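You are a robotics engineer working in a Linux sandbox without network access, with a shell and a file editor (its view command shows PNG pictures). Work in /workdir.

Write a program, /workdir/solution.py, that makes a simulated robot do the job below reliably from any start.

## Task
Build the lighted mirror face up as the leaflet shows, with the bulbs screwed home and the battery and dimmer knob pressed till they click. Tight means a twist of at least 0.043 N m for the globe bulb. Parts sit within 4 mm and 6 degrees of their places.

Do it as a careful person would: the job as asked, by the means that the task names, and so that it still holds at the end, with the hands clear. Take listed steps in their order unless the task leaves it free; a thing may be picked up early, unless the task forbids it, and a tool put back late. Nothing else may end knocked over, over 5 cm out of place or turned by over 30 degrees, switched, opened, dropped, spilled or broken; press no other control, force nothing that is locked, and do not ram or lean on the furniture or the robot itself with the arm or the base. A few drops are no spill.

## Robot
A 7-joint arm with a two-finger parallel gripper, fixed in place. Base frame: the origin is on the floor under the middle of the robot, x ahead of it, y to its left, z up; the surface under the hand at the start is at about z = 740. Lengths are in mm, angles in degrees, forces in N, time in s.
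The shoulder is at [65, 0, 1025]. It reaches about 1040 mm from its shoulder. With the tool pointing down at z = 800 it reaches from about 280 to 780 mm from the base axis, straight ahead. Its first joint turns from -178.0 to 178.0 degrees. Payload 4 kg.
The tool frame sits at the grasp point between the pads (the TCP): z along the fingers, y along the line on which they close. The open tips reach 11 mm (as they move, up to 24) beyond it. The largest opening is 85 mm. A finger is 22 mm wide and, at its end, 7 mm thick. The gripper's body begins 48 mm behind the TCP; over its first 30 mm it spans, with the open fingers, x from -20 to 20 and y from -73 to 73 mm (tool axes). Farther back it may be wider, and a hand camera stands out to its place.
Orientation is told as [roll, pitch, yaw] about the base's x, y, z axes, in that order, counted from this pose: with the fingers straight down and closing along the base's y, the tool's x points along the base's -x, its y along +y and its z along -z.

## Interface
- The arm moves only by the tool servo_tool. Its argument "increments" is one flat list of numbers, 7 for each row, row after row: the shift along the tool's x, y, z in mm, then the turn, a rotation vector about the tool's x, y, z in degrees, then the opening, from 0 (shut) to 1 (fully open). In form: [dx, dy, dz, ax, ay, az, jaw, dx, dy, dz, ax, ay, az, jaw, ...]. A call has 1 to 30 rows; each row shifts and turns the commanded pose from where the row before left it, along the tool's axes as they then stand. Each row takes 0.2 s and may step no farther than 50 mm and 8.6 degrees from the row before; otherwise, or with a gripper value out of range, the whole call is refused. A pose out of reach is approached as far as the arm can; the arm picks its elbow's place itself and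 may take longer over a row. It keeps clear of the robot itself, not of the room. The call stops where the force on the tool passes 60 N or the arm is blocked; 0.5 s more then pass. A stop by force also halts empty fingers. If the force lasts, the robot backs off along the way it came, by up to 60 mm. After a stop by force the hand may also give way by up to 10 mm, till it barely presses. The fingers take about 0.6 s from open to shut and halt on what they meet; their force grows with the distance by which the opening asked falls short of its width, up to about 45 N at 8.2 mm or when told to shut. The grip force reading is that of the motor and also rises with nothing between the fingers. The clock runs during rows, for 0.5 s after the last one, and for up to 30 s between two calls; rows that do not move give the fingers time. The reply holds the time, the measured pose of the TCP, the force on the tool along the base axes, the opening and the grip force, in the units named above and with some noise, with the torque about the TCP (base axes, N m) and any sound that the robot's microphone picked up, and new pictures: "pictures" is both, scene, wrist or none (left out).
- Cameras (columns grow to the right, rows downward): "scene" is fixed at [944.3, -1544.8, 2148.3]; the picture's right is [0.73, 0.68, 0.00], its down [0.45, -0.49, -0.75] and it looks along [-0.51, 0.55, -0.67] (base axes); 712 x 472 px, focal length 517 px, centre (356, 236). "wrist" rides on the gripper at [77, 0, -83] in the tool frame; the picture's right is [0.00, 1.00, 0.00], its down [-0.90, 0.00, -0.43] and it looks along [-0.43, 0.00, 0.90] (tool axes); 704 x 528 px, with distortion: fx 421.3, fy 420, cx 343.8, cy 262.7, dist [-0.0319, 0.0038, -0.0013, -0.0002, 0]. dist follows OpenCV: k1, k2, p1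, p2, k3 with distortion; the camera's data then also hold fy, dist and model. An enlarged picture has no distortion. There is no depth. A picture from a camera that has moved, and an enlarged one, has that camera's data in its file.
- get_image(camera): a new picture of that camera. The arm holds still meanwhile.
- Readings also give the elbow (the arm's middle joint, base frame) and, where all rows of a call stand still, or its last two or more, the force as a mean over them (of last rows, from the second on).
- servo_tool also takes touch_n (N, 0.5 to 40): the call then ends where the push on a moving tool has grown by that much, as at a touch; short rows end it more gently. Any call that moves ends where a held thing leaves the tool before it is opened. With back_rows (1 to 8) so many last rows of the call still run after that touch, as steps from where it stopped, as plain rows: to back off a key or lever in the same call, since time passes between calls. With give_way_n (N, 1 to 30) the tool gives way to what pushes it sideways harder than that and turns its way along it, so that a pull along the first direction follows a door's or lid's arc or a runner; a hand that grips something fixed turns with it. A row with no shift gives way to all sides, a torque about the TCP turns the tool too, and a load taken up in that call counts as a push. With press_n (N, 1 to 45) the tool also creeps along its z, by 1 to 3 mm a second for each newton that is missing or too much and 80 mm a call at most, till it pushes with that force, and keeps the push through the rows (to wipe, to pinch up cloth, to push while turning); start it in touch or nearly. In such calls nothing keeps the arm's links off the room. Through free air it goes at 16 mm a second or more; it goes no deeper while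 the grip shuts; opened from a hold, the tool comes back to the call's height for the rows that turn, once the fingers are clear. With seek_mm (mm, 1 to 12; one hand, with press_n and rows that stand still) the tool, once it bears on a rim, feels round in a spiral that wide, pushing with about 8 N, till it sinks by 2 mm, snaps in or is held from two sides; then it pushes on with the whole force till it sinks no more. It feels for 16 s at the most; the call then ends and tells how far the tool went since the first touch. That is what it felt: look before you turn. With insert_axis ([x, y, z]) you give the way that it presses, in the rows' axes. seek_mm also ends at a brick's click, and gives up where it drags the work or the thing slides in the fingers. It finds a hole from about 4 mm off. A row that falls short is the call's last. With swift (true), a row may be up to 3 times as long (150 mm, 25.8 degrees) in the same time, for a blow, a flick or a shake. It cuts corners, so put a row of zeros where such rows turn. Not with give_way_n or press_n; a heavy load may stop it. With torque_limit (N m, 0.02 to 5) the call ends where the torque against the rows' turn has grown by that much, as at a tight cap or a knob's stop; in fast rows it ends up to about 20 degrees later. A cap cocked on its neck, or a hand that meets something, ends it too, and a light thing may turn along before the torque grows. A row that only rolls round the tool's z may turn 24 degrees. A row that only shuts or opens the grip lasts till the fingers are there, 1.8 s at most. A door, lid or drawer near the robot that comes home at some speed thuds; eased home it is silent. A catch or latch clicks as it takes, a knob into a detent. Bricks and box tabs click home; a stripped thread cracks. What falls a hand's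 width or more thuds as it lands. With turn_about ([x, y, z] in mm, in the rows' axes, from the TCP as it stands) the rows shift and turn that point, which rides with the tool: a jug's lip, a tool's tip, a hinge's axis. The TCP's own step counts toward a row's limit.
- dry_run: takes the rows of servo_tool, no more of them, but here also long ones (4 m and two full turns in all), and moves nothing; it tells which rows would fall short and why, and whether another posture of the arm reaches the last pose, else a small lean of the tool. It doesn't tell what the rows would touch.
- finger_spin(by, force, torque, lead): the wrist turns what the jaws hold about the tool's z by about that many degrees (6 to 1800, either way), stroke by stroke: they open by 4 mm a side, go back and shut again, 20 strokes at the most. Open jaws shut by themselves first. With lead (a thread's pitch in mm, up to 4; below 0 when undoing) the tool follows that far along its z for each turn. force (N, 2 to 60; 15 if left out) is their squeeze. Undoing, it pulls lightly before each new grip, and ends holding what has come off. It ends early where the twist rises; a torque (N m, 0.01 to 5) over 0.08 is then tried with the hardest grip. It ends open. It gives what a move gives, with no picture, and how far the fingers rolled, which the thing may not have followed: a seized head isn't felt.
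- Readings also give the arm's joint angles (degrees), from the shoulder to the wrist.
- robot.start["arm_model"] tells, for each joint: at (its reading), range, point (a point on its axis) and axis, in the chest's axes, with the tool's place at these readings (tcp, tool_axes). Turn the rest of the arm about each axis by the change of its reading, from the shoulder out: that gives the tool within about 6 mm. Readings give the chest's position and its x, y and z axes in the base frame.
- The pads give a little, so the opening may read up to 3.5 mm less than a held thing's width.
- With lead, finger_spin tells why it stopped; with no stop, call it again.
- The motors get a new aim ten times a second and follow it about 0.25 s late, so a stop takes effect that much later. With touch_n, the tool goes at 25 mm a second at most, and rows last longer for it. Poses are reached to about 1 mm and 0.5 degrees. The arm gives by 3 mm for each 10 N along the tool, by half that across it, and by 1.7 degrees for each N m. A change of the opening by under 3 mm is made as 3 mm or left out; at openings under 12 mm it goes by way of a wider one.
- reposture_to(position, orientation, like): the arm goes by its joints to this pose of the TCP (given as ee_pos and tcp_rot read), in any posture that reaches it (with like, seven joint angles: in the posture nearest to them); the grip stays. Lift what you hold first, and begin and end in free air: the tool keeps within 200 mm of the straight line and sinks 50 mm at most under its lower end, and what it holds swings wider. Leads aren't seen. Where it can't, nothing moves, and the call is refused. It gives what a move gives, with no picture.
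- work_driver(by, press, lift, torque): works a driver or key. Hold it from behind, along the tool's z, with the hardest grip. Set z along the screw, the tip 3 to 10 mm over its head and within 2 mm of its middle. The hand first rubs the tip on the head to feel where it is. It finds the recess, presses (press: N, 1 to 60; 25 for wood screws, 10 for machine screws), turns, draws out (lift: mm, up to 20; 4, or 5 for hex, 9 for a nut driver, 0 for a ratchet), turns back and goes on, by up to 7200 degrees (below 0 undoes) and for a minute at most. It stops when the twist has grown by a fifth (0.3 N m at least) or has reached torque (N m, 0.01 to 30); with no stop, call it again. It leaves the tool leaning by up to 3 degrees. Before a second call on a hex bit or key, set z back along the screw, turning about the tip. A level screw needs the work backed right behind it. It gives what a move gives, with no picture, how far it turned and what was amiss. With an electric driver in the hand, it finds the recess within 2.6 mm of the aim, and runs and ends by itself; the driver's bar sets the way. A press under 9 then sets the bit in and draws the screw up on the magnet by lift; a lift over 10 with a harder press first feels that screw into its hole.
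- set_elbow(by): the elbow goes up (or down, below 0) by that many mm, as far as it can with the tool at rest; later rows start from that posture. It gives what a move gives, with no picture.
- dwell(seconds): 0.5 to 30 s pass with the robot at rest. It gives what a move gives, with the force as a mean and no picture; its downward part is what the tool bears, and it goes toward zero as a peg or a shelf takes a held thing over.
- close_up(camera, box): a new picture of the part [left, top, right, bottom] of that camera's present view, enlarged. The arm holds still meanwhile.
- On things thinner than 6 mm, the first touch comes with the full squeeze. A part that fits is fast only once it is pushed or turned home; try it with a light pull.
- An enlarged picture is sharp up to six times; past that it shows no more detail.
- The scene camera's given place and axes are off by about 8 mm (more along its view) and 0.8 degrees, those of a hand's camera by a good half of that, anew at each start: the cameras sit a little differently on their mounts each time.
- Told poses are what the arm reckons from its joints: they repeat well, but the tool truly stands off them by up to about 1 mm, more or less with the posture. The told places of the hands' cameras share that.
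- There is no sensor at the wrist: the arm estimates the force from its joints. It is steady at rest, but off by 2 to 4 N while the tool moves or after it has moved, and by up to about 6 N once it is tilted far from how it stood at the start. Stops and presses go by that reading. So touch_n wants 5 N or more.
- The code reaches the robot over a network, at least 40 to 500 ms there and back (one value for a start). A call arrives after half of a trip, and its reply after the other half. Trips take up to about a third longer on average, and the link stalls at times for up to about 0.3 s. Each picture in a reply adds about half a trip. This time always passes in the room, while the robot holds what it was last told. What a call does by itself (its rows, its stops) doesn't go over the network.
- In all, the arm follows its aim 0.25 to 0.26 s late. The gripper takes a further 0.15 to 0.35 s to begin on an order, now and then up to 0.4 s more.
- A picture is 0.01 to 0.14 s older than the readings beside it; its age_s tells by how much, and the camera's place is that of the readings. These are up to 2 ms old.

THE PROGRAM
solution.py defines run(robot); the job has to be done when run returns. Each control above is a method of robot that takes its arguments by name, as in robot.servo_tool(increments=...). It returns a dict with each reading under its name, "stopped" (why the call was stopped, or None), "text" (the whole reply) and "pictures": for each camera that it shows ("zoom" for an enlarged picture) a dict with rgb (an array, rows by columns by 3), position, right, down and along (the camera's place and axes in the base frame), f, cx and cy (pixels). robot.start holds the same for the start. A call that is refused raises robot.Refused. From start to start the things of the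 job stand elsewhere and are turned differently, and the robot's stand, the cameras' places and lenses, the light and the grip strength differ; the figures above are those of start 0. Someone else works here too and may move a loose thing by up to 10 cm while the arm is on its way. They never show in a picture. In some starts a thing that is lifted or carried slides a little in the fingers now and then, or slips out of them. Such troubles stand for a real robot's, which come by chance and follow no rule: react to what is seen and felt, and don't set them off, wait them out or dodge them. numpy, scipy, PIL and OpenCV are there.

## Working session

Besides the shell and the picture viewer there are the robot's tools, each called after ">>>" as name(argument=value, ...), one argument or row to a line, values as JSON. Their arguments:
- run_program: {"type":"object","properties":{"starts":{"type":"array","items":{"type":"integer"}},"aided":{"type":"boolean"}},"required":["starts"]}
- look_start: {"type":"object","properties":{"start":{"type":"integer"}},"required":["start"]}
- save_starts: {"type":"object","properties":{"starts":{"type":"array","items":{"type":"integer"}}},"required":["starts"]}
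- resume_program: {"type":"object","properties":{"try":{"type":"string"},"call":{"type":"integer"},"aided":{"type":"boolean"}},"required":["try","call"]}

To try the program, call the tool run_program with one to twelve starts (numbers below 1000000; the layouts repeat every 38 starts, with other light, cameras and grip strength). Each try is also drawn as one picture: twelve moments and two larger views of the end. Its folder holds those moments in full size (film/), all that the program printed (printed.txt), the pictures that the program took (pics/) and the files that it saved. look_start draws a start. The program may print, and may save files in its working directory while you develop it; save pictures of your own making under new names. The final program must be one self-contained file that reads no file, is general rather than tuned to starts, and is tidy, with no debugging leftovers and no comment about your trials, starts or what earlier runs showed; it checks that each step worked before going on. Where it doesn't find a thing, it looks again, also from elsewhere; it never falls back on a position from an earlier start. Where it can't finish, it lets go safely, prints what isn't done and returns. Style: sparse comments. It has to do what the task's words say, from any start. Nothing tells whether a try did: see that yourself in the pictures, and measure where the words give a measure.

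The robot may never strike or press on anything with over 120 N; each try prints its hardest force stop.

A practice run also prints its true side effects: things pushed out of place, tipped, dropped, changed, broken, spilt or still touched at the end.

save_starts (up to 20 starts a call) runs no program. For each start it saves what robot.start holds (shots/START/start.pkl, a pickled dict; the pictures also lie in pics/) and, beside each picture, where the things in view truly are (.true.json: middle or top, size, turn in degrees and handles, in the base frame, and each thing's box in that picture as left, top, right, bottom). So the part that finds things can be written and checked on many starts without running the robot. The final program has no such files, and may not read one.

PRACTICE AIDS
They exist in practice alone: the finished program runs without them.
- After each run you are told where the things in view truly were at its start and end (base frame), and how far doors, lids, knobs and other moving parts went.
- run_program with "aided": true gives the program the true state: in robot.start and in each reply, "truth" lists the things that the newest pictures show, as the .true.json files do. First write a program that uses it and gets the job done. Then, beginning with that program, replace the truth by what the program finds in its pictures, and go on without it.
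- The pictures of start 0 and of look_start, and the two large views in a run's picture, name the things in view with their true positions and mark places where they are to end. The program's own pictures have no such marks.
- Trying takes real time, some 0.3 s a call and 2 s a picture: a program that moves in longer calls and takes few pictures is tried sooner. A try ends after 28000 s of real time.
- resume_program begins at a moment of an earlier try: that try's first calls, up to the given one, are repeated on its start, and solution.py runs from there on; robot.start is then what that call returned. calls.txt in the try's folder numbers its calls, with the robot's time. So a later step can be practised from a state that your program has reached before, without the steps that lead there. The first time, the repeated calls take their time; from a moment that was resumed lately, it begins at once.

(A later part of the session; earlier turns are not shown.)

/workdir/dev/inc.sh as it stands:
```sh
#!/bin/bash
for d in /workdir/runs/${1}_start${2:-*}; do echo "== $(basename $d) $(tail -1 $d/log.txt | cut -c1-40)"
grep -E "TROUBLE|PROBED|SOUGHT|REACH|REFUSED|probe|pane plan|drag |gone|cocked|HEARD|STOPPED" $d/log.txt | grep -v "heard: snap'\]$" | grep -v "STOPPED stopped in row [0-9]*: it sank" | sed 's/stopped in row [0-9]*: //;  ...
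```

>>> run_program(
  starts=[77,79,80,81,82,84,85,86,87,88,89,96],
  aided=true,
)

```text
start 77: the program ran to its end; ended at 1438 s after 463 calls; force stops 0; side effects: none; picture: runs/035_start77/film.png
truly, at the start (base frame, mm): mirror housing middle [330.0, 471.0, 777.0], turned -45.0 degrees; mirror pane middle [103.0, 662.0, 771.0], turned -45.0 degrees; trim ring middle [423.0, 283.0, 753.0], turned -57.0 degrees; trim ring middle [406.0, 211.0, 753.0], turned -158.0 degrees; trim ring middle [497.0, 202.0, 753.0], turned 126.0 degrees; trim ring middle [142.0, 411.0, 753.0], turned 89.0 degrees; trim ring middle [582.0, 187.0, 753.0], turned -147.0 degrees; trim ring middle [459.0, 146.0, 753.0], turned -45.0 degrees; battery pack middle [197.0, 337.0, 754.0], turned -131.0 degrees; globe bulb middle [358.0, 161.0, 757.0], turned 135.0 degrees; globe bulb middle [510.0, 291.0, 775.0], turned -45.0 degrees; globe bulb middle [510.0, 113.0, 762.0], turned -105.0 degrees; globe bulb middle [595.0, 469.0, 756.0], turned -171.0 degrees; globe bulb middle [559.0, 340.0, 775.0], turned -45.0 degrees; globe bulb middle [609.0, 291.0, 775.0], turned -45.0 degrees; black dimmer knob middle [273.0, 294.0, 754.0], turned -179.0 degrees
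truly, at the end (base frame, mm): mirror housing middle [330.0, 472.0, 777.0], turned -45.0 degrees; mirror pane middle [329.0, 472.0, 787.0], turned -45.0 degrees; trim ring middle [404.0, 398.0, 796.0], turned 47.0 degrees; trim ring middle [304.0, 594.0, 796.0], turned -52.0 degrees; trim ring middle [209.0, 499.0, 796.0], turned 166.0 degrees; trim ring middle [453.0, 446.0, 796.0], turned 104.0 degrees; trim ring middle [356.0, 350.0, 796.0], turned -150.0 degrees; trim ring middle [257.0, 547.0, 796.0], turned -23.0 degrees; globe bulb middle [305.0, 594.0, 821.0], turned -3.0 degrees; globe bulb middle [256.0, 546.0, 821.0], turned 115.0 degrees; globe bulb middle [452.0, 445.0, 821.0], turned -48.0 degrees; globe bulb middle [356.0, 349.0, 821.0], turned -54.0 degrees; globe bulb middle [404.0, 397.0, 821.0], turned 92.0 degrees; globe bulb middle [208.0, 499.0, 821.0], turned 75.0 degrees; black dimmer knob middle [277.0, 420.0, 797.0], turned -88.0 degrees; project board middle [305.0, 446.0, 755.0], turned -45.0 degrees
The mirror is built.

start 79: the program ran to its end; ended at 1266 s after 454 calls; force stops 0; side effects: none; picture: runs/035_start79/film.png
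truly, at the start (base frame, mm): mirror housing middle [365.0, 436.0, 777.0], turned -45.0 degrees; mirror pane middle [139.0, 626.0, 771.0], turned -45.0 degrees; trim ring middle [322.0, 195.0, 750.0], turned 14.0 degrees; trim ring middle [494.0, 207.0, 753.0], turned -45.0 degrees; trim ring middle [622.0, 156.0, 753.0], turned 121.0 degrees; trim ring middle [602.0, 84.0, 753.0], turned 176.0 degrees; trim ring middle [436.0, 127.0, 753.0], turned -44.0 degrees; trim ring middle [494.0, 111.0, 753.0], turned -45.0 degrees; battery pack middle [200.0, 354.0, 754.0], turned -172.0 degrees; globe bulb middle [401.0, 208.0, 762.0], turned -69.0 degrees; globe bulb middle [502.0, 50.0, 761.0], turned -176.0 degrees; globe bulb middle [595.0, 206.0, 775.0], turned -45.0 degrees; globe bulb middle [545.0, 354.0, 775.0], turned -45.0 degrees; globe bulb middle [696.0, 373.0, 756.0], turned 161.0 degrees; globe bulb middle [545.0, 255.0, 775.0], turned -44.0 degrees
truly, at the end (base frame, mm): mirror housing middle [365.0, 436.0, 777.0], turned -45.0 degrees; mirror pane middle [365.0, 437.0, 787.0], turned -45.0 degrees; trim ring middle [439.0, 361.0, 796.0], turned -75.0 degrees; trim ring middle [392.0, 313.0, 796.0], turned -104.0 degrees; trim ring middle [243.0, 462.0, 796.0], turned -63.0 degrees; trim ring middle [488.0, 409.0, 796.0], turned 106.0 degrees; trim ring middle [291.0, 510.0, 796.0], turned -30.0 degrees; globe bulb middle [339.0, 558.0, 821.0], turned -46.0 degrees; globe bulb middle [487.0, 409.0, 821.0], turned -68.0 degrees; globe bulb middle [439.0, 361.0, 821.0], turned 90.0 degrees; globe bulb middle [243.0, 462.0, 821.0], turned 2.0 degrees; globe bulb middle [391.0, 313.0, 821.0], turned 35.0 degrees; globe bulb middle [291.0, 510.0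, 821.0], turned -13.0 degrees; black dimmer knob middle [312.0, 383.0, 797.0], turned 87.0 degrees; project board middle [340.0, 411.0, 755.0], turned -45.0 degrees; mirror leaflet middle [531.0, 613.0, 873.0], turned -49.0 degrees
The mirror is built.

start 80: the program ran to its end; ended at 1325 s after 519 calls; force stops 0; side effects: none; picture: runs/035_start80/film.png
truly, at the start (base frame, mm): mirror housing middle [436.0, 506.0, 777.0], turned -45.0 degrees; mirror pane middle [209.0, 697.0, 771.0], turned -45.0 degrees; trim ring middle [451.0, 257.0, 753.0], turned -102.0 degrees; trim ring middle [565.0, 278.0, 753.0], turned -45.0 degrees; trim ring middle [617.0, 246.0, 753.0], turned 23.0 degrees; trim ring middle [575.0, 97.0, 752.0], turned -77.0 degrees; trim ring middle [517.0, 230.0, 753.0], turned -45.0 degrees; trim ring middle [565.0, 182.0, 753.0], turned -45.0 degrees; battery pack middle [356.0, 318.0, 754.0], turned 1.0 degrees; globe bulb middle [660.0, 177.0, 762.0], turned -129.0 degrees; globe bulb middle [616.0, 326.0, 775.0], turned -45.0 degrees; globe bulb middle [665.0, 276.0, 775.0], turned -45.0 degrees; globe bulb middle [616.0, 425.0, 775.0], turned -45.0 degrees; globe bulb middle [716.0, 431.0, 756.0], turned 53.0 degrees; globe bulb middle [715.0, 326.0, 775.0], turned -45.0 degrees; black dimmer knob middle [253.0, 411.0, 751.0], turned -21.0 degrees
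truly, at the end (base frame, mm): mirror housing middle [437.0, 505.0, 777.0], turned -45.0 degrees; mirror pane middle [437.0, 505.0, 787.0], turned -45.0 degrees; trim ring middle [412.0, 628.0, 796.0], turned -57.0 degrees; trim ring middle [315.0, 532.0, 796.0], turned 105.0 degrees; trim ring middle [463.0, 383.0, 796.0], turned 149.0 degrees; trim ring middle [364.0, 580.0, 796.0], turned 42.0 degrees; trim ring middle [559.0, 479.0, 796.0], turned -15.0 degrees; trim ring middle [512.0, 431.0, 796.0], turned 134.0 degrees; globe bulb middle [315.0, 532.0, 821.0], turned -17.0 degrees; globe bulb middle [412.0, 628.0, 821.0], turned -72.0 degrees; globe bulb middle [559.0, 478.0, 821.0], turned 92.0 degrees; globe bulb middle [363.0, 580.0, 821.0], turned -44.0 degrees; globe bulb middle [462.0, 383.0, 821.0], turned 147.0 degrees; globe bulb middle [511.0, 430.0, 821.0], turned 167.0 degrees; black dimmer knob middle [384.0, 453.0, 797.0], turned 7.0 degrees; project board middle [411.0, 482.0, 755.0], turned -45.0 degrees
The mirror is built.

start 81: the program ran to its end; ended at 1392 s after 553 calls; force stops 0; side effects: none; picture: runs/035_start81/film.png
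truly, at the start (base frame, mm): mirror housing middle [360.0, 594.0, 777.0], turned -45.0 degrees; mirror pane middle [133.0, 785.0, 771.0], turned -45.0 degrees; trim ring middle [374.0, 280.0, 747.0], turned -109.0 degrees; trim ring middle [495.0, 380.0, 753.0], turned -73.0 degrees; trim ring middle [544.0, 252.0, 753.0], turned -133.0 degrees; trim ring middle [201.0, 488.0, 753.0], turned -37.0 degrees; trim ring middle [451.0, 326.0, 753.0], turned 45.0 degrees; trim ring middle [477.0, 259.0, 753.0], turned -32.0 degrees; battery pack middle [175.0, 566.0, 754.0], turned -110.0 degrees; globe bulb middle [430.0, 418.0, 762.0], turned -175.0 degrees; globe bulb middle [541.0, 414.0, 775.0], turned -45.0 degrees; globe bulb middle [563.0, 326.0, 763.0], turned 134.0 degrees; globe bulb middle [540.0, 513.0, 775.0], turned -45.0 degrees; globe bulb middle [590.0, 464.0, 775.0], turned -45.0 degrees; globe bulb middle [664.0, 381.0, 762.0], turned -143.0 degrees; black dimmer knob middle [61.0, 643.0, 754.0], turned 131.0 degrees
truly, at the end (base frame, mm): mirror housing middle [359.0, 592.0, 777.0], turned -44.0 degrees; mirror pane middle [358.0, 592.0, 787.0], turned -45.0 degrees; trim ring middle [332.0, 714.0, 796.0], turned -94.0 degrees; trim ring middle [386.0, 470.0, 796.0], turned 63.0 degrees; trim ring middle [434.0, 519.0, 796.0], turned -132.0 degrees; trim ring middle [284.0, 666.0, 796.0], turned 13.0 degrees; trim ring middle [236.0, 617.0, 796.0], turned -105.0 degrees; trim ring middle [481.0, 567.0, 796.0], turned 15.0 degrees; globe bulb middle [434.0, 519.0, 821.0], turned -16.0 degrees; globe bulb middle [482.0, 567.0, 821.0], turned -87.0 degrees; globe bulb middle [332.0, 715.0, 821.0], turned -111.0 degrees; globe bulb middle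 [285.0, 666.0, 821.0], turned 77.0 degrees; globe bulb middle [237.0, 618.0, 821.0], turned 32.0 degrees; globe bulb middle [387.0, 470.0, 821.0], turned -55.0 degrees; black dimmer knob middle [308.0, 540.0, 797.0], turned -79.0 degrees; project board middle [335.0, 569.0, 755.0], turned -45.0 degrees
The mirror is built.

start 82: the program ran to its end; ended at 1384 s after 485 calls; force stops 0; side effects: none; picture: runs/035_start82/film.png
truly, at the start (base frame, mm): mirror housing middle [400.0, 542.0, 777.0], turned -45.0 degrees; mirror pane middle [174.0, 733.0, 771.0], turned -45.0 degrees; trim ring middle [482.0, 361.0, 753.0], turned -45.0 degrees; trim ring middle [599.0, 286.0, 753.0], turned 162.0 degrees; trim ring middle [584.0, 194.0, 753.0], turned 156.0 degrees; trim ring middle [421.0, 289.0, 753.0], turned 103.0 degrees; trim ring middle [508.0, 263.0, 753.0], turned -42.0 degrees; trim ring middle [530.0, 217.0, 753.0], turned -45.0 degrees; battery pack middle [342.0, 395.0, 754.0], turned 118.0 degrees; globe bulb middle [531.0, 411.0, 775.0], turned -45.0 degrees; globe bulb middle [581.0, 361.0, 775.0], turned -45.0 degrees; globe bulb middle [716.0, 322.0, 763.0], turned -60.0 degrees; globe bulb middle [736.0, 422.0, 756.0], turned 43.0 degrees; globe bulb middle [630.0, 411.0, 775.0], turned -45.0 degrees; globe bulb middle [637.0, 232.0, 762.0], turned -13.0 degrees; project board middle [375.0, 517.0, 755.0], turned -45.0 degrees
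truly, at the end (base frame, mm): mirror housing middle [400.0, 540.0, 777.0], turned -45.0 degrees; mirror pane middle [401.0, 542.0, 787.0], turned -45.0 degrees; trim ring middle [474.0, 466.0, 796.0], turned 0.0 degrees; trim ring middle [426.0, 418.0, 796.0], turned 146.0 degrees; trim ring middle [278.0, 567.0, 796.0], turned 170.0 degrees; trim ring middle [375.0, 662.0, 796.0], turned 108.0 degrees; trim ring middle [326.0, 615.0, 796.0], turned -26.0 degrees; trim ring middle [522.0, 514.0, 796.0], turned -46.0 degrees; globe bulb middle [374.0, 663.0, 821.0], turned 111.0 degrees; globe bulb middle [326.0, 615.0, 821.0], turned 122.0 degrees; globe bulb middle [426.0, 418.0, 821.0], turned -57.0 degrees; globe bulb middle [278.0, 567.0, 821.0], turned -39.0 degrees; globe bulb middle [474.0, 466.0, 821.0], turned -89.0 degrees; globe bulb middle [523.0, 514.0, 821.0], turned -32.0 degrees; black dimmer knob middle [348.0, 488.0, 797.0], turned 135.0 degrees; project board middle [375.0, 517.0, 755.0], turned -45.0 degrees
The mirror is built.

start 84: the program ran to its end; ended at 1400 s after 530 calls; force stops 0; side effects: none; picture: runs/035_start84/film.png
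truly, at the start (base frame, mm): mirror housing middle [330.0, 542.0, 777.0], turned -45.0 degrees; mirror pane middle [103.0, 733.0, 771.0], turned -45.0 degrees; trim ring middle [375.0, 216.0, 750.0], turned 3.0 degrees; trim ring middle [438.0, 320.0, 753.0], turned -112.0 degrees; trim ring middle [515.0, 197.0, 753.0], turned -64.0 degrees; trim ring middle [167.0, 485.0, 753.0], turned -56.0 degrees; trim ring middle [411.0, 265.0, 753.0], turned -45.0 degrees; trim ring middle [459.0, 217.0, 753.0], turned -45.0 degrees; battery pack middle [229.0, 361.0, 752.0], turned -49.0 degrees; globe bulb middle [460.0, 411.0, 775.0], turned -45.0 degrees; globe bulb middle [510.0, 361.0, 775.0], turned -45.0 degrees; globe bulb middle [573.0, 271.0, 766.0], turned -93.0 degrees; globe bulb middle [676.0, 427.0, 756.0], turned -16.0 degrees; globe bulb middle [559.0, 411.0, 775.0], turned -45.0 degrees; globe bulb middle [669.0, 296.0, 762.0], turned -88.0 degrees; black dimmer knob middle [319.0, 344.0, 754.0], turned -49.0 degrees
truly, at the end (base frame, mm): mirror housing middle [330.0, 542.0, 777.0], turned -45.0 degrees; mirror pane middle [330.0, 542.0, 787.0], turned -45.0 degrees; trim ring middle [209.0, 568.0, 796.0], turned 97.0 degrees; trim ring middle [405.0, 467.0, 796.0], turned -63.0 degrees; trim ring middle [357.0, 419.0, 796.0], turned 49.0 degrees; trim ring middle [453.0, 515.0, 796.0], turned 135.0 degrees; trim ring middle [257.0, 615.0, 796.0], turned 75.0 degrees; globe bulb middle [453.0, 516.0, 821.0], turned -152.0 degrees; globe bulb middle [304.0, 664.0, 821.0], turned 92.0 degrees; globe bulb middle [357.0, 419.0, 821.0], turned -77.0 degrees; globe bulb middle [405.0, 467.0, 821.0], turned -55.0 degrees; globe bulb middle [256.0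, 616.0, 821.0], turned 120.0 degrees; globe bulb middle [208.0, 568.0, 821.0], turned 162.0 degrees; black dimmer knob middle [278.0, 489.0, 797.0], turned 92.0 degrees; project board middle [305.0, 517.0, 755.0], turned -45.0 degrees; mirror leaflet middle [515.0, 696.0, 873.0], turned -45.0 degrees
The mirror is built.

start 85: the program ran to its end; ended at 1414 s after 459 calls; force stops 0; side effects: none; picture: runs/035_start85/film.png
truly, at the start (base frame, mm): mirror housing middle [365.0, 506.0, 777.0], turned -45.0 degrees; mirror pane middle [139.0, 697.0, 771.0], turned -45.0 degrees; trim ring middle [432.0, 346.0, 753.0], turned 27.0 degrees; trim ring middle [478.0, 308.0, 753.0], turned -150.0 degrees; trim ring middle [515.0, 213.0, 753.0], turned 146.0 degrees; trim ring middle [381.0, 209.0, 750.0], turned -161.0 degrees; trim ring middle [446.0, 230.0, 753.0], turned -45.0 degrees; trim ring middle [552.0, 158.0, 753.0], turned 131.0 degrees; battery pack middle [234.0, 366.0, 753.0], turned -122.0 degrees; globe bulb middle [629.0, 229.0, 762.0], turned 66.0 degrees; globe bulb middle [545.0, 326.0, 775.0], turned -45.0 degrees; globe bulb middle [595.0, 276.0, 775.0], turned -45.0 degrees; globe bulb middle [725.0, 277.0, 762.0], turned -145.0 degrees; globe bulb middle [684.0, 462.0, 756.0], turned -164.0 degrees; globe bulb middle [471.0, 151.0, 762.0], turned -98.0 degrees; project board middle [340.0, 482.0, 755.0], turned -45.0 degrees
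truly, at the end (base frame, mm): mirror housing middle [365.0, 507.0, 777.0], turned -45.0 degrees; mirror pane middle [365.0, 507.0, 787.0], turned -45.0 degrees; trim ring middle [440.0, 432.0, 796.0], turned 163.0 degrees; trim ring middle [390.0, 384.0, 796.0], turned -150.0 degrees; trim ring middle [291.0, 581.0, 796.0], turned 161.0 degrees; trim ring middle [339.0, 629.0, 796.0], turned -86.0 degrees; trim ring middle [487.0, 479.0, 796.0], turned 135.0 degrees; trim ring middle [242.0, 533.0, 796.0], turned -109.0 degrees; globe bulb middle [439.0, 432.0, 821.0], turned 110.0 degrees; globe bulb middle [487.0, 480.0, 821.0], turned -88.0 degrees; globe bulb middle [291.0, 581.0, 821.0], turned -17.0 degrees; globe bulb middle [243.0, 533.0, 821.0], turned 91.0 degrees; globe bulb middle [391.0, 384.0, 821.0], turned 118.0 degrees; globe bulb middle [339.0, 629.0, 821.0], turned 139.0 degrees; black dimmer knob middle [312.0, 454.0, 797.0], turned 89.0 degrees; project board middle [340.0, 482.0, 755.0], turned -45.0 degrees
truly, parts that move: pink mailer front wall turns from 90 (shut) to 0 (open) degrees: 0 at the start, 0 to 0 on the way, 0 at the end
The mirror is built.

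start 86: the program ran to its end; ended at 1409 s after 493 calls; force stops 0; side effects: none; picture: runs/035_start86/film.png
truly, at the start (base frame, mm): mirror housing middle [400.0, 542.0, 777.0], turned -45.0 degrees; mirror pane middle [174.0, 733.0, 771.0], turned -45.0 degrees; trim ring middle [464.0, 359.0, 753.0], turned 99.0 degrees; trim ring middle [530.0, 313.0, 753.0], turned -45.0 degrees; trim ring middle [583.0, 199.0, 753.0], turned 10.0 degrees; trim ring middle [467.0, 187.0, 747.0], turned -106.0 degrees; trim ring middle [438.0, 252.0, 753.0], turned 159.0 degrees; trim ring middle [513.0, 233.0, 753.0], turned 162.0 degrees; battery pack middle [287.0, 436.0, 754.0], turned -103.0 degrees; globe bulb middle [386.0, 369.0, 762.0], turned 32.0 degrees; globe bulb middle [581.0, 361.0, 775.0], turned -45.0 degrees; globe bulb middle [552.0, 150.0, 762.0], turned -23.0 degrees; globe bulb middle [690.0, 287.0, 762.0], turned -124.0 degrees; globe bulb middle [630.0, 411.0, 775.0], turned -45.0 degrees; globe bulb middle [789.0, 438.0, 756.0], turned 179.0 degrees; black dimmer knob middle [379.0, 280.0, 748.0], turned 160.0 degrees
truly, at the end (base frame, mm): mirror housing middle [400.0, 539.0, 777.0], turned -45.0 degrees; mirror pane middle [400.0, 540.0, 787.0], turned -46.0 degrees; trim ring middle [474.0, 465.0, 796.0], turned -82.0 degrees; trim ring middle [425.0, 418.0, 796.0], turned 105.0 degrees; trim ring middle [277.0, 566.0, 796.0], turned -20.0 degrees; trim ring middle [375.0, 662.0, 796.0], turned -31.0 degrees; trim ring middle [523.0, 512.0, 796.0], turned -66.0 degrees; trim ring middle [326.0, 613.0, 796.0], turned -135.0 degrees; globe bulb middle [374.0, 662.0, 821.0], turned -162.0 degrees; globe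 bulb middle [326.0, 614.0, 821.0], turned -73.0 degrees; globe bulb middle [522.0, 512.0, 821.0], turned -33.0 degrees; globe bulb middle [426.0, 417.0, 821.0], turned -33.0 degrees; globe bulb middle [474.0, 465.0, 821.0], turned -89.0 degrees; globe bulb middle [278.0, 566.0, 821.0], turned 140.0 degrees; black dimmer knob middle [347.0, 487.0, 797.0], turned 88.0 degrees; project board middle [375.0, 517.0, 755.0], turned -45.0 degrees
The mirror is built.

start 87: the program ran to its end; ended at 1464 s after 553 calls; force stops 0; side effects: none; picture: runs/035_start87/film.png
truly, at the start (base frame, mm): mirror housing middle [400.0, 542.0, 777.0], turned -45.0 degrees; mirror pane middle [174.0, 733.0, 771.0], turned -45.0 degrees; trim ring middle [375.0, 368.0, 753.0], turned -148.0 degrees; trim ring middle [511.0, 212.0, 753.0], turned 143.0 degrees; trim ring middle [578.0, 265.0, 753.0], turned -45.0 degrees; trim ring middle [641.0, 211.0, 753.0], turned 179.0 degrees; trim ring middle [452.0, 240.0, 753.0], turned 155.0 degrees; trim ring middle [541.0, 159.0, 753.0], turned 165.0 degrees; battery pack middle [289.0, 395.0, 754.0], turned 31.0 degrees; globe bulb middle [440.0, 323.0, 762.0], turned -6.0 degrees; globe bulb middle [518.0, 328.0, 762.0], turned 58.0 degrees; globe bulb middle [630.0, 312.0, 775.0], turned -45.0 degrees; globe bulb middle [721.0, 424.0, 756.0], turned -124.0 degrees; globe bulb middle [630.0, 411.0, 775.0], turned -45.0 degrees; globe bulb middle [680.0, 361.0, 775.0], turned -45.0 degrees
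truly, at the end (base frame, mm): mirror housing middle [401.0, 541.0, 777.0], turned -45.0 degrees; mirror pane middle [401.0, 542.0, 787.0], turned -45.0 degrees; trim ring middle [523.0, 515.0, 796.0], turned -44.0 degrees; trim ring middle [328.0, 616.0, 796.0], turned -81.0 degrees; trim ring middle [278.0, 567.0, 796.0], turned 75.0 degrees; trim ring middle [427.0, 419.0, 796.0], turned -30.0 degrees; trim ring middle [375.0, 663.0, 796.0], turned 141.0 degrees; trim ring middle [475.0, 467.0, 796.0], turned -166.0 degrees; globe bulb middle [279.0, 568.0, 821.0], turned 134.0 degrees; globe bulb middle [375.0, 664.0, 821.0], turned -164.0 degrees; globe bulb middle [523.0, 515.0, 821.0], turned -88.0 degrees; globe bulb middle [427.0, 419.0, 821.0], turned -10.0 degrees; globe bulb middle [327.0, 616.0, 821.0], turned -74.0 degrees; globe bulb middle [475.0, 467.0, 821.0], turned -87.0 degrees; black dimmer knob middle [349.0, 489.0, 797.0], turned -144.0 degrees; project board middle [376.0, 517.0, 755.0], turned -45.0 degrees
The mirror is built.

start 88: the program ran to its end; ended at 1286 s after 425 calls; force stops 0; side effects: none; picture: runs/035_start88/film.png
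truly, at the start (base frame, mm): mirror housing middle [365.0, 436.0, 777.0], turned -45.0 degrees; mirror pane middle [139.0, 626.0, 771.0], turned -45.0 degrees; trim ring middle [200.0, 329.0, 751.0], turned 134.0 degrees; trim ring middle [448.0, 197.0, 753.0], turned 46.0 degrees; trim ring middle [425.0, 135.0, 753.0], turned -34.0 degrees; trim ring middle [646.0, 158.0, 753.0], turned 164.0 degrees; trim ring middle [548.0, 87.0, 753.0], turned 64.0 degrees; trim ring middle [473.0, 100.0, 753.0], turned -54.0 degrees; battery pack middle [331.0, 222.0, 754.0], turned 146.0 degrees; globe bulb middle [496.0, 305.0, 775.0], turned -45.0 degrees; globe bulb middle [545.0, 255.0, 775.0], turned -45.0 degrees; globe bulb middle [595.0, 206.0, 775.0], turned -45.0 degrees; globe bulb middle [545.0, 354.0, 775.0], turned -45.0 degrees; globe bulb middle [517.0, 172.0, 762.0], turned -49.0 degrees; globe bulb middle [579.0, 149.0, 762.0], turned 35.0 degrees; black dimmer knob middle [27.0, 501.0, 752.0], turned 167.0 degrees
truly, at the end (base frame, mm): mirror housing middle [365.0, 435.0, 777.0], turned -45.0 degrees; mirror pane middle [365.0, 436.0, 787.0], turned -46.0 degrees; trim ring middle [340.0, 558.0, 796.0], turned -137.0 degrees; trim ring middle [439.0, 360.0, 796.0], turned -150.0 degrees; trim ring middle [488.0, 409.0, 796.0], turned 147.0 degrees; trim ring middle [391.0, 312.0, 796.0], turned -166.0 degrees; trim ring middle [243.0, 462.0, 796.0], turned 77.0 degrees; trim ring middle [292.0, 510.0, 796.0], turned -40.0 degrees; globe bulb middle [487.0, 408.0, 821.0], turned -88.0 degrees; globe bulb middle [439.0, 360.0, 821.0], turned -89.0 degrees; globe bulb middle [243.0, 462.0, 821.0], turned 17.0 degrees; globe bulb middle [391.0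, 313.0, 821.0], turned 91.0 degrees; globe bulb middle [340.0, 558.0, 821.0], turned -40.0 degrees; globe bulb middle [291.0, 510.0, 821.0], turned -38.0 degrees; black dimmer knob middle [313.0, 383.0, 797.0], turned -72.0 degrees; project board middle [340.0, 411.0, 755.0], turned -45.0 degrees
The mirror is built.

start 89: the program ran to its end; ended at 1352 s after 538 calls; force stops 0; side effects: none; picture: runs/035_start89/film.png
truly, at the start (base frame, mm): mirror housing middle [506.0, 506.0, 777.0], turned -45.0 degrees; mirror pane middle [280.0, 697.0, 771.0], turned -45.0 degrees; trim ring middle [588.0, 326.0, 753.0], turned -45.0 degrees; trim ring middle [651.0, 280.0, 753.0], turned 87.0 degrees; trim ring middle [684.0, 230.0, 753.0], turned -45.0 degrees; trim ring middle [322.0, 409.0, 750.0], turned -83.0 degrees; trim ring middle [573.0, 198.0, 753.0], turned 72.0 degrees; trim ring middle [636.0, 182.0, 753.0], turned -45.0 degrees; battery pack middle [465.0, 336.0, 754.0], turned -95.0 degrees; globe bulb middle [637.0, 375.0, 775.0], turned -45.0 degrees; globe bulb middle [538.0, 264.0, 762.0], turned 168.0 degrees; globe bulb middle [719.0, 172.0, 762.0], turned -42.0 degrees; globe bulb middle [841.0, 240.0, 761.0], turned -67.0 degrees; globe bulb middle [736.0, 375.0, 775.0], turned -45.0 degrees; globe bulb middle [902.0, 378.0, 756.0], turned 122.0 degrees; black dimmer knob middle [258.0, 473.0, 748.0], turned 85.0 degrees
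truly, at the end (base frame, mm): mirror housing middle [507.0, 506.0, 777.0], turned -45.0 degrees; mirror pane middle [507.0, 506.0, 787.0], turned -45.0 degrees; trim ring middle [582.0, 432.0, 796.0], turned 105.0 degrees; trim ring middle [386.0, 532.0, 796.0], turned 49.0 degrees; trim ring middle [533.0, 384.0, 796.0], turned 141.0 degrees; trim ring middle [482.0, 628.0, 796.0], turned -53.0 degrees; trim ring middle [630.0, 479.0, 796.0], turned -137.0 degrees; trim ring middle [433.0, 580.0, 796.0], turned 150.0 degrees; globe bulb middle [630.0, 479.0, 821.0], turned 6.0 degrees; globe bulb middle [533.0, 383.0, 821.0], turned 170.0 degrees; globe bulb middle [481.0, 628.0, 821.0], turned -58.0 degrees; globe bulb middle [581.0, 431.0, 821.0], turned -69.0 degrees; globe bulb middle [433.0, 580.0, 821.0], turned 17.0 degrees; globe bulb middle [385.0, 532.0, 821.0], turned 102.0 degrees; black dimmer knob middle [455.0, 453.0, 797.0], turned -5.0 degrees; project board middle [482.0, 481.0, 755.0], turned -45.0 degrees
The mirror is built.

start 96: the program ran to its end; ended at 1511 s after 757 calls; force stops 0; side effects: none; picture: runs/035_start96/film.png
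truly, at the start (base frame, mm): mirror housing middle [330.0, 400.0, 777.0], turned -45.0 degrees; mirror pane middle [103.0, 591.0, 771.0], turned -45.0 degrees; trim ring middle [205.0, 291.0, 753.0], turned -32.0 degrees; trim ring middle [465.0, 182.0, 753.0], turned 20.0 degrees; trim ring middle [507.0, 124.0, 753.0], turned -45.0 degrees; trim ring middle [385.0, 221.0, 753.0], turned -6.0 degrees; trim ring middle [387.0, 105.0, 753.0], turned -161.0 degrees; trim ring middle [501.0, 51.0, 753.0], turned -58.0 degrees; battery pack middle [275.0, 186.0, 754.0], turned 30.0 degrees; globe bulb middle [576.0, 85.0, 762.0], turned -73.0 degrees; globe bulb middle [510.0, 220.0, 775.0], turned -45.0 degrees; globe bulb middle [559.0, 170.0, 775.0], turned -45.0 degrees; globe bulb middle [530.0, 395.0, 756.0], turned 36.0 degrees; globe bulb middle [559.0, 269.0, 775.0], turned -45.0 degrees; globe bulb middle [660.0, 309.0, 756.0], turned -61.0 degrees; project board middle [305.0, 375.0, 755.0], turned -45.0 degrees
truly, at the end (base frame, mm): mirror housing middle [330.0, 400.0, 777.0], turned -45.0 degrees; mirror pane middle [330.0, 401.0, 787.0], turned -45.0 degrees; trim ring middle [304.0, 522.0, 796.0], turned 12.0 degrees; trim ring middle [207.0, 427.0, 796.0], turned -177.0 degrees; trim ring middle [356.0, 278.0, 796.0], turned -15.0 degrees; trim ring middle [255.0, 474.0, 796.0], turned 69.0 degrees; trim ring middle [453.0, 373.0, 796.0], turned 49.0 degrees; trim ring middle [404.0, 325.0, 796.0], turned -60.0 degrees; globe bulb middle [404.0, 326.0, 821.0], turned -18.0 degrees; globe bulb middle [452.0, 374.0, 821.0], turned 77.0 degrees; globe bulb middle [256.0, 474.0, 821.0], turned 90.0 degrees; globe bulb middle [304.0, 522.0,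 821.0], turned -174.0 degrees; globe bulb middle [207.0, 426.0, 821.0], turned 121.0 degrees; globe bulb middle [356.0, 277.0, 821.0], turned -167.0 degrees; black dimmer knob middle [277.0, 348.0, 797.0], turned -59.0 degrees; project board middle [305.0, 375.0, 755.0], turned -45.0 degrees
The mirror is built.
```

```bash
cd /workdir; cp solution.py /tmp/sol_v4.py; dev/inc.sh 035
```

```text
== 035_start77 [463] real time 2527.83 cpu 118.41
[70] pane plan -30 15
[81] probe 1.07 [ 0.95 -0.47 -0.16] [ 0.34 -0.92  0.68]
[143] TROUBLE install the ring is not where it was
[236] PROBED [-1.64  0.04 -0.57] False [-0.2, -3.5, 3.1]
[412] PROBED [-0.97 -0.22 -0.2 ] False [1.1, -1.0, 2.5]
== 035_start79 [454] real time 2313.07 cpu 107.81
[69] pane plan -45 20
[80] probe 0.28 [ 0.13 -0.01  0.25] [ 0.15  0.08 -0.29]
== 035_start80 [519] real time 2407.16 cpu 106.53
[73] pane plan -30 15
[84] probe 0.71 [ 0.69  0.14 -0.08] [ 0.88 -0.42  1.98]
[250] STOPPED the torque grew by the amount asked
[305] PROBED [ 0.68 -1.16  2.61] False [-2.9, 0.3, 5.7]
[307] PROBED [0.28 0.54 2.91] True [-1.2, 0.1, 0.7]
[309] PROBED [-0.42 -0.96 -0.89] False [-2.3, 2.0, 3.4]
[506] PROBED [-0.34 -2.01  7.77] True [0.2, -0.1, 0.7]
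[508] PROBED [-0.04  1.59  5.87] True [-1.8, -0.9, -1.2]
[510] PROBED [-0.64  0.79  0.37] True [0.7, 2.9, 1.2]
== 035_start81 [553] real time 2501.91 cpu 117.11
[73] pane plan -30 15
[84] probe 1.35 [ 1.33  0.08 -0.21] [-0.04 -0.07 -0.51]
[96] TROUBLE fit_pane the pane is not down on the housing
[107] pane plan -30 15
[118] probe 0.26 [-0.07  0.24 -0.06] [-0.14  0.33 -0.41]
[300] STOPPED the torque grew by the amount asked
== 035_start82 [485] real time 2436.46 cpu 106.73
[72] pane plan -30 15
[83] probe 0.34 [-0.07  0.02 -0.33] [-0.51 -0.67  1.02]
[224] PROBED [ 0.4  -0.55 -0.87] False [0.6, -2.0, 0.1]
[256] STOPPED the torque grew by the amount asked
== 035_start84 [530] real time 2560.5 cpu 119.64
[70] pane plan -30 15
[81] probe 0.55 [-0.51  0.21  0.01] [ 1.12  0.28 -1.76]
[215] REACH ['out of reach, approached as far as the arm can: row 1 (row 1: joint 4 at its end (1 is at the shoulder); short by 11.0 mm and 1.0 degree
[215] TROUBLE fit_bulb a pose was out of reach
[216] REACH ['out of reach, approached as far as the arm can: row 2 (row 2: joint 4 at its end (1 is at the shoulder); short by 10.0 mm and 0.0 degree
[226] PROBED [ 1.47 -1.15 11.82] True [-0.3, -0.9, 1.2]
[228] PROBED [-0.83  0.35 11.12] True [0.9, 0.3, -0.3]
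[230] PROBED [-0.43 -1.35 10.72] True [-1.3, 2.7, 0.6]
[232] PROBED [ 0.17  1.15 12.22] True [-1.4, 1.4, 1.3]
[234] PROBED [ 1.97  0.25 12.82] True [0.3, 2.1, -0.1]
[236] PROBED [-0.83 -0.75 10.92] True [0.0, -1.4, 0.8]
[237] SOUGHT [-1.33 -1.75 -0.58] it sank and bears again, or is held from two sides
[443] PROBED [ 0.94 -0.99 11.22] True [-1.4, 1.5, 0.4]
[445] PROBED [-0.16  0.91 12.02] True [-0.4, 0.7, 1.7]
[447] PROBED [-1.26 -1.29 -0.38] False [-0.7, -1.4, 3.2]
[489] TROUBLE install the knob is not where it was
== 035_start85 [459] real time 2419.49 cpu 104.08
[72] pane plan -30 15
[83] probe 0.24 [ 0.    0.19 -0.14] [ 0.66  0.48 -1.03]
== 035_start86 [493] real time 2382.38 cpu 104.28
[85] pane plan -30 15
[96] probe 0.15 [-0.07  0.   -0.13] [-0.24  1.25 -0.6 ]
[236] PROBED [ 1.02 -0.08 -0.84] False [-1.9, -0.5, 0.4]
[288] STOPPED the torque grew by the amount asked
== 035_start87 [553] real time 2582.36 cpu 129.02
[73] pane plan -30 15
[84] probe 0.91 [0.9  0.1  0.04] [0.6  0.9  1.74]
[102] TROUBLE fit_pane the pane is not down on the housing
[113] pane plan -30 15
[123] probe 0.57 [-0.55  0.08 -0.11] [-0.   -0.4  -0.46]
[285] STOPPED the torque grew by the amount asked
[344] PROBED [-0.1   0.43 -0.05] False [-0.1, -0.8, 3.7]
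== 035_start88 [425] real time 2322.97 cpu 104.84
[91] pane plan -45 20
[102] probe 0.13 [-0.06 -0.    0.12] [0.55 0.73 0.45]
== 035_start89 [538] real time 2361.99 cpu 105.84
[73] pane plan -30 15
[84] probe 0.32 [ 0.04  0.02 -0.32] [-0.25 -0.77 -0.19]
[267] STOPPED the torque grew by the amount asked
== 035_start96 [757] real time 2644.79 cpu 139.31
[136] drag [110.     0.16   0.03] 10.0
[147] TROUBLE fit_pane the bulb is not where it was
[367] pane plan -75 25
[378] probe 0.39 [-0.36 -0.01  0.15] [0.24 0.64 0.39]
[747] PROBED [-1.38  0.9   8.11] True [0.6, 0.0, 0.4]
[749] PROBED [ 1.32 -0.5   0.61] False [-0.4, 0.6, 4.1]
```

```bash
cd /workdir; for s in 77 80 81 87 84; do echo == $s; awk '/===== the pane/{f=1} /===== ring 1/{f=0} f' runs/035_start$s/log.txt | grep -v -E "grip -?[0-9]|firm" | cut -c1-190; done
```

```text
== 77
[62] ===== the pane 114.7
[68] pane pane@[-295  -25   33] t0/0 err[ 1.1 -0.2  0.5] yaw-0.0 0.78 [-294.91  -24.97  -15.89]
[70] pane plan -30 15
[74] pane edge 0.74 [-0.5  -0.21  0.07]
[77] carried True 2.7 [106.7, 72.8, -30.7, 79.0, 97.8, 98.2, 127.3] [ 1.   -0.21 -0.44] [-2.6, -1.3, 0.5]
[78] carried True 2.7 [103.5, 65.0, -32.3, 79.8, 97.1, 97.6, 134.7] [ 1.13 -0.46  0.18] [-2.6, -3.0, -1.9]
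[79] carried True 2.7 [98.5, 68.2, -13.3, 132.9, 103.5, 99.3, 75.5] [ 0.74 -1.42  0.08] [-1.9, -2.3, -0.2]
[80] carried True 2.7 [98.8, 70.8, -12.6, 132.0, 104.3, 99.8, 73.8] [ 0.64 -0.72  0.18] [-1.9, -2.8, 0.1]
[81] carried True 3.3 [99.4, 73.5, -12.0, 130.2, 103.8, 100.5, 72.9] [ 0.34 -0.92  0.68] [-1.5, -3.2, 5.8]
[81] probe 1.07 [ 0.95 -0.47 -0.16] [ 0.34 -0.92  0.68]
[99] pane pane@[-1  0 49] t0/0 err[1.3 0.1 0.2] yaw0.1 0.6 [-0.86 -0.31 -0.27]
[99] track housing 0.55 [ 0.41  0.15 -0.  ]
== 80
[63] ===== the pane 95.1
[69] pane pane@[-296  -26   33] t0/0 err[-0.2  0.9  0.5] yaw-0.0 0.8 [-296.24  -25.98  -15.73]
[73] pane plan -30 15
[77] pane edge 0.84 [-0.14  0.47 -0.7 ]
[80] carried True 2.9 [108.1, 66.8, -5.9, 83.3, 90.6, 74.5, 126.7] [0.85 0.28 0.03] [-0.2, 1.0, -0.3]
[81] carried True 2.9 [105.3, 59.0, -6.3, 82.9, 89.4, 73.1, 135.5] [ 1.36 -0.08  0.59] [-0.6, -0.1, -2.9]
[82] carried True 2.9 [92.9, 65.4, 6.9, 129.9, 122.1, 84.7, 75.9] [ 1.28 -0.22  0.78] [-1.0, 1.5, -1.5]
[83] carried True 2.9 [92.8, 68.0, 6.8, 129.2, 122.6, 85.7, 74.1] [ 1.08 -0.62  0.28] [0.2, 0.5, 0.6]
[84] carried True 2.9 [92.9, 70.5, 6.7, 127.8, 121.9, 86.8, 72.9] [ 0.88 -0.42  1.98] [0.9, 1.3, 4.0]
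[84] probe 0.71 [ 0.69  0.14 -0.08] [ 0.88 -0.42  1.98]
[96] pane pane@[ 0  0 49] t0/0 err[0.4 1.  0.7] yaw0.3 0.58 [-0.99 -0.52  0.2 ]
[96] track housing 0.68 [-0.31  0.87  0.  ]
== 81
[63] ===== the pane 99.8
[69] pane pane@[-297  -24   33] t0/0 err[-0.7  1.2  0.5] yaw0.3 0.7 [-297.51  -24.19  -15.6 ]
[73] pane plan -30 15
[77] pane edge 0.81 [ 0.42 -0.3   0.33]
[80] carried True 2.7 [107.1, 78.6, -20.7, 52.5, 96.4, 85.1, 147.1] [ 0.4  -0.19 -0.17] [2.2, -0.4, -0.2]
[81] carried True 2.7 [104.8, 72.4, -22.1, 52.0, 95.8, 84.9, 154.3] [ 1.16  0.03 -0.13] [1.2, -1.4, -1.7]
[82] carried True 2.7 [90.0, 65.3, -12.2, 113.3, 114.5, 91.4, 98.1] [ 0.66  0.43 -2.31] [0.1, -1.1, -1.6]
[83] carried True 2.7 [90.4, 67.4, -11.8, 112.4, 114.7, 91.8, 96.9] [ 0.16  0.23 -2.11] [0.7, -1.6, 0.7]
[84] carried True 3.1 [91.1, 70.1, -10.9, 111.1, 114.9, 93.3, 95.2] [-0.04 -0.07 -0.51] [1.9, -2.0, 5.0]
[84] probe 1.35 [ 1.33  0.08 -0.21] [-0.04 -0.07 -0.51]
[96] pane pane@[ 4 -1 71] t0/0 err[0.2 0.3 0.4] yaw-0.2 0.66 [ 3.03 -0.53 21.91]
[96] track housing 0.0 [-5. -5.  0.]
[96] TROUBLE fit_pane the pane is not down on the housing
[103] pane pane@[ 4 -1 71] t0/0 err[-0.   0.4  0.7] yaw-0.1 0.75 [ 2.77 -0.64 22.25]
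[103] track housing 0.0 [-5. -5.  0.]
[107] pane plan -30 15
[111] pane edge 0.69 [-0.91  1.69 -0.42]
[114] carried True 2.7 [83.5, 55.7, -18.2, 114.3, 112.8, 80.2, 112.2] [ 0.16  0.68 -1.68] [-0.4, 2.4, -1.9]
[115] carried True 2.7 [83.5, 52.0, -18.7, 114.9, 111.1, 79.7, 114.8] [-0.7   0.03  0.29] [1.0, -2.0, -1.9]
[116] carried True 2.7 [89.2, 65.5, -13.6, 113.5, 115.1, 92.8, 98.6] [-0.74 -0.17 -0.71] [0.9, -1.3, 1.9]
[117] carried True 2.7 [88.7, 67.7, -14.1, 112.6, 115.8, 93.8, 97.9] [-0.14  0.13 -0.41] [0.0, -1.8, 1.1]
[118] carried True 2.7 [88.9, 69.5, -13.7, 111.7, 116.0, 94.0, 97.0] [-0.14  0.33 -0.41] [0.6, -2.9, 0.7]
[118] probe 0.26 [-0.07  0.24 -0.06] [-0.14  0.33 -0.41]
[130] pane pane@[-1 -2 49] t0/0 err[-1.   0.4  0.3] yaw0.3 0.53 [-2.15 -1.31 -0.14]
[130] track housing 0.53 [-2.42  0.1  -0.  ]
== 87
[63] ===== the pane 107.7
[69] pane pane@[-295  -25   33] t0/0 err[ 0.2 -1.2  0.5] yaw-0.0 0.78 [-294.77  -25.55  -15.69]
[73] pane plan -30 15
[77] pane edge 0.77 [-0.57  0.47 -0.35]
[80] carried True 2.9 [105.1, 71.6, -16.6, 71.7, 94.8, 82.8, 134.8] [ 0.27  0.15 -0.16] [0.9, 1.0, 1.8]
[81] carried True 2.9 [102.2, 64.6, -18.2, 71.2, 94.0, 82.2, 143.0] [-0.01  0.3   0.16] [-0.1, 0.1, 0.6]
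[82] carried True 2.9 [88.7, 64.4, -6.5, 123.8, 118.3, 90.8, 88.1] [0.3  0.3  0.44] [-0.8, 1.4, 1.1]
[83] carried True 2.9 [88.9, 66.6, -6.2, 122.8, 118.4, 91.3, 86.9] [-0.    0.5   0.54] [0.2, 0.8, 2.6]
[84] carried True 3.2 [89.3, 69.5, -5.6, 121.4, 118.4, 92.9, 84.8] [0.6  0.9  1.74] [0.7, 0.1, 6.8]
[84] probe 0.91 [0.9  0.1  0.04] [0.6  0.9  1.74]
[102] pane pane@[-4  8 71] t0/0 err[-0.2 -1.3  0.3] yaw-0.5 0.72 [-4.32  7.54 21.8 ]
[102] track housing 0.1 [-4.06 -4.06 -0.  ]
[102] TROUBLE fit_pane the pane is not down on the housing
[109] pane pane@[-5  8 71] t0/0 err[-0.4 -1.1  0.3] yaw-0.5 0.71 [-4.53  7.58 21.8 ]
[109] track housing 0.09 [-4.39 -4.39 -0.  ]
[113] pane plan -30 15
[116] pane edge 0.61 [-0.31  0.33 -0.27]
[119] carried True 3.2 [82.6, 53.0, -8.8, 125.6, 122.3, 76.2, 100.3] [ 0.44 -0.12 -0.04] [2.1, -0.5, 1.3]
[120] carried True 2.9 [83.0, 48.3, -9.6, 127.2, 120.2, 74.8, 103.2] [ 0.11  0.04 -0.86] [1.4, 0.4, -0.8]
[121] carried True 2.9 [88.0, 64.5, -7.4, 123.7, 118.2, 91.4, 88.4] [ 0.5  -0.5  -0.86] [0.2, -0.1, 3.3]
[122] carried True 2.9 [88.2, 66.7, -7.2, 122.7, 118.4, 91.8, 87.3] [ 0.1  -0.2  -0.66] [-0.8, -0.9, 2.5]
[123] carried True 2.9 [88.3, 68.7, -6.9, 121.8, 118.6, 92.3, 86.3] [-0.   -0.4  -0.46] [-0.7, -1.0, 1.4]
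[123] probe 0.57 [-0.55  0.08 -0.11] [-0.   -0.4  -0.46]
[135] pane pane@[-1  1 49] t0/0 err[ 0.2 -0.9  0.2] yaw-0.5 0.57 [-0.73  0.36 -0.24]
[135] track housing 0.69 [-0.15 -0.11 -0.  ]
== 84
[62] ===== the pane 95.8
[68] pane pane@[-294  -26   33] t0/0 err[ 1.3 -2.3  0.5] yaw-0.1 0.81 [-293.72  -26.21  -15.54]
[70] pane plan -30 15
[74] pane edge 0.84 [-0.98  0.62 -1.18]
[77] carried True 2.8 [106.7, 77.0, -29.5, 62.9, 100.3, 94.1, 139.5] [ 0.84 -0.13 -0.94] [-0.9, 3.3, -2.0]
[78] carried True 2.8 [104.0, 70.2, -30.5, 62.8, 99.7, 93.7, 146.5] [ 2.15  0.2  -0.14] [-0.7, 2.6, -4.9]
[79] carried True 2.8 [91.3, 66.5, -18.3, 121.2, 109.8, 99.7, 91.9] [ 1.32 -0.32 -1.96] [-2.3, 2.0, -3.9]
[80] carried True 2.8 [91.7, 68.6, -17.8, 120.2, 110.2, 99.9, 90.7] [ 0.82  0.18 -1.76] [-0.2, 2.4, -3.0]
[81] carried True 2.8 [91.9, 70.6, -17.3, 119.2, 110.5, 100.0, 89.7] [ 1.12  0.28 -1.76] [1.1, 3.0, -2.8]
[81] probe 0.55 [-0.51  0.21  0.01] [ 1.12  0.28 -1.76]
[93] pane pane@[-1  0 49] t0/0 err[ 0.6 -1.6  0.3] yaw-0.4 0.58 [-0.63  0.05 -0.2 ]
[93] track housing 0.7 [ 0.05 -0.53 -0.  ]
```

```bash
cd /workdir; for s in 86 82 81; do echo == $s; grep -E "=====|firm|wind" runs/035_start$s/log.txt | sed -E 's/.*firm.*housing@(\[[^]]*\]).*err(\[[^]]*\]) (.*)/   \1 \3/' | awk '{if ($0!=p) printf "%s;", $0; p=$0}' | sed 's/\[[0-9]*\] =====/\n/g' | tr -s ' ' | cut -c1-200; echo; done
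```

```text
== 86

 finding the kit 0.0;
 the battery 61.7; [ 0 0 46] -44.91;
 the pane 128.6; [ 0 1 46] -44.9;
 ring 1 194.9; [ 0 1 46] -44.91; [ 0 1 46] -44.93;
 ring 2 222.1; [ 0 1 46] -44.94; [ 0 1 46] -44.95;
 ring 3 252.2; [ 0 1 46] -44.96; [ 0 1 46] -44.98;
 ring 4 281.7; [ 0 1 46] -44.99; [ 0 1 46] -45.0;
 ring 5 312.7; [ 0 1 46] -45.0; [ 0 1 46] -45.01;
 ring 6 342.1; [-1 0 46] -45.01; [-1 0 46] -45.02;
 bulb 1 372.4; [ 0 0 46] -44.98; [ 0 0 46] -44.94;[240] wind 14 45 0;
 bulb 2 540.9; [ 1 0 46] -44.98; [ 1 0 46] -45.03;
 bulb 3 704.9; [ 1 0 46] -45.04; [ 1 0 46] -45.1;
 bulb 4 868.7; [ 1 -1 46] -45.14; [ 1 -1 46] -45.21;
 bulb 5 1019.2; [ 1 -1 46] -45.23; [ 2 -1 46] -45.24;
 bulb 6 1178.5; [ 2 -2 46] -45.26; [ 2 -2 46] -45.23;
 the knob 1368.5; [ 2 -2 46] -45.23; [ 2 -2 46] -45.21;

== 82

 finding the kit 0.0;
 the battery 44.5; [ 0 0 46] -45.12; [ 0 0 46] -45.11;
 the pane 110.0; [ 0 0 46] -45.12;
 ring 1 174.8; [ 0 0 46] -45.13; [ 0 0 46] -45.15;
 ring 2 203.6; [ 0 1 46] -45.15;
 ring 3 232.1; [ 0 0 46] -45.13; [ 0 0 46] -45.12;
 ring 4 258.0; [ 0 1 46] -45.14; [ 0 1 46] -45.15;
 ring 5 283.9; [ 0 1 46] -45.15; [ 0 0 46] -45.15;
 ring 6 313.1; [ 0 1 46] -45.15;
 bulb 1 340.5; [-1 0 46] -45.14; [-1 0 46] -45.12;[228] wind 14 45 0;
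 bulb 2 514.5; [ 0 0 46] -45.18; [ 1 0 46] -45.27;
 bulb 3 678.1; [ 0 0 46] -45.28;
 bulb 4 846.0; [ 1 0 46] -45.35; [ 1 0 46] -45.42;
 bulb 5 998.7; [ 2 -1 46] -45.44; [ 2 0 46] -45.45;
 bulb 6 1156.7; [ 2 -1 46] -45.4; [ 2 -1 46] -45.36;
 the knob 1343.5; [ 2 -1 46] -45.35; [ 2 -1 46] -45.34;

== 81

 finding the kit 0.0;
 the battery 37.1; [ 1 -1 46] -44.74; [ 1 -1 46] -44.78;
 the pane 99.8; [-1 -2 46] -44.7;
 ring 1 210.2; [ 0 -2 46] -44.68; [ 0 -2 46] -44.65;
 ring 2 233.5; [ 0 -1 46] -44.63; [ 0 -1 46] -44.61;
 ring 3 257.6; [-1 -1 46] -44.6; [ 0 -1 46] -44.59;
 ring 4 280.2; [ 1 -1 46] -44.61; [ 1 -1 46] -44.6;
 ring 5 308.1; [ 1 -1 46] -44.56; [ 1 -1 46] -44.53;
 ring 6 337.8; [ 0 -1 46] -44.52; [ 0 -2 46] -44.5;
 bulb 1 362.8; [ 2 -2 46] -44.5; [ 1 -2 46] -44.52;[260] wind 14 45 0;
 bulb 2 514.3; [ 2 -1 46] -44.53; [ 2 -1 46] -44.55;
 bulb 3 670.1; [ 0 -2 46] -44.47; [ 1 -3 46] -44.45; [ 1 -2 46] -44.44;
 bulb 4 830.1; [ 0 -2 46] -44.42; [ 0 -2 46] -44.45;
 bulb 5 983.3; [ 1 -2 46] -44.44;
 bulb 6 1169.7; [ 2 -4 46] -44.45; [ 2 -4 46] -44.46;
 the knob 1353.8; [ 1 -3 46] -44.45; [ 1 -3 46] -44.41;
```

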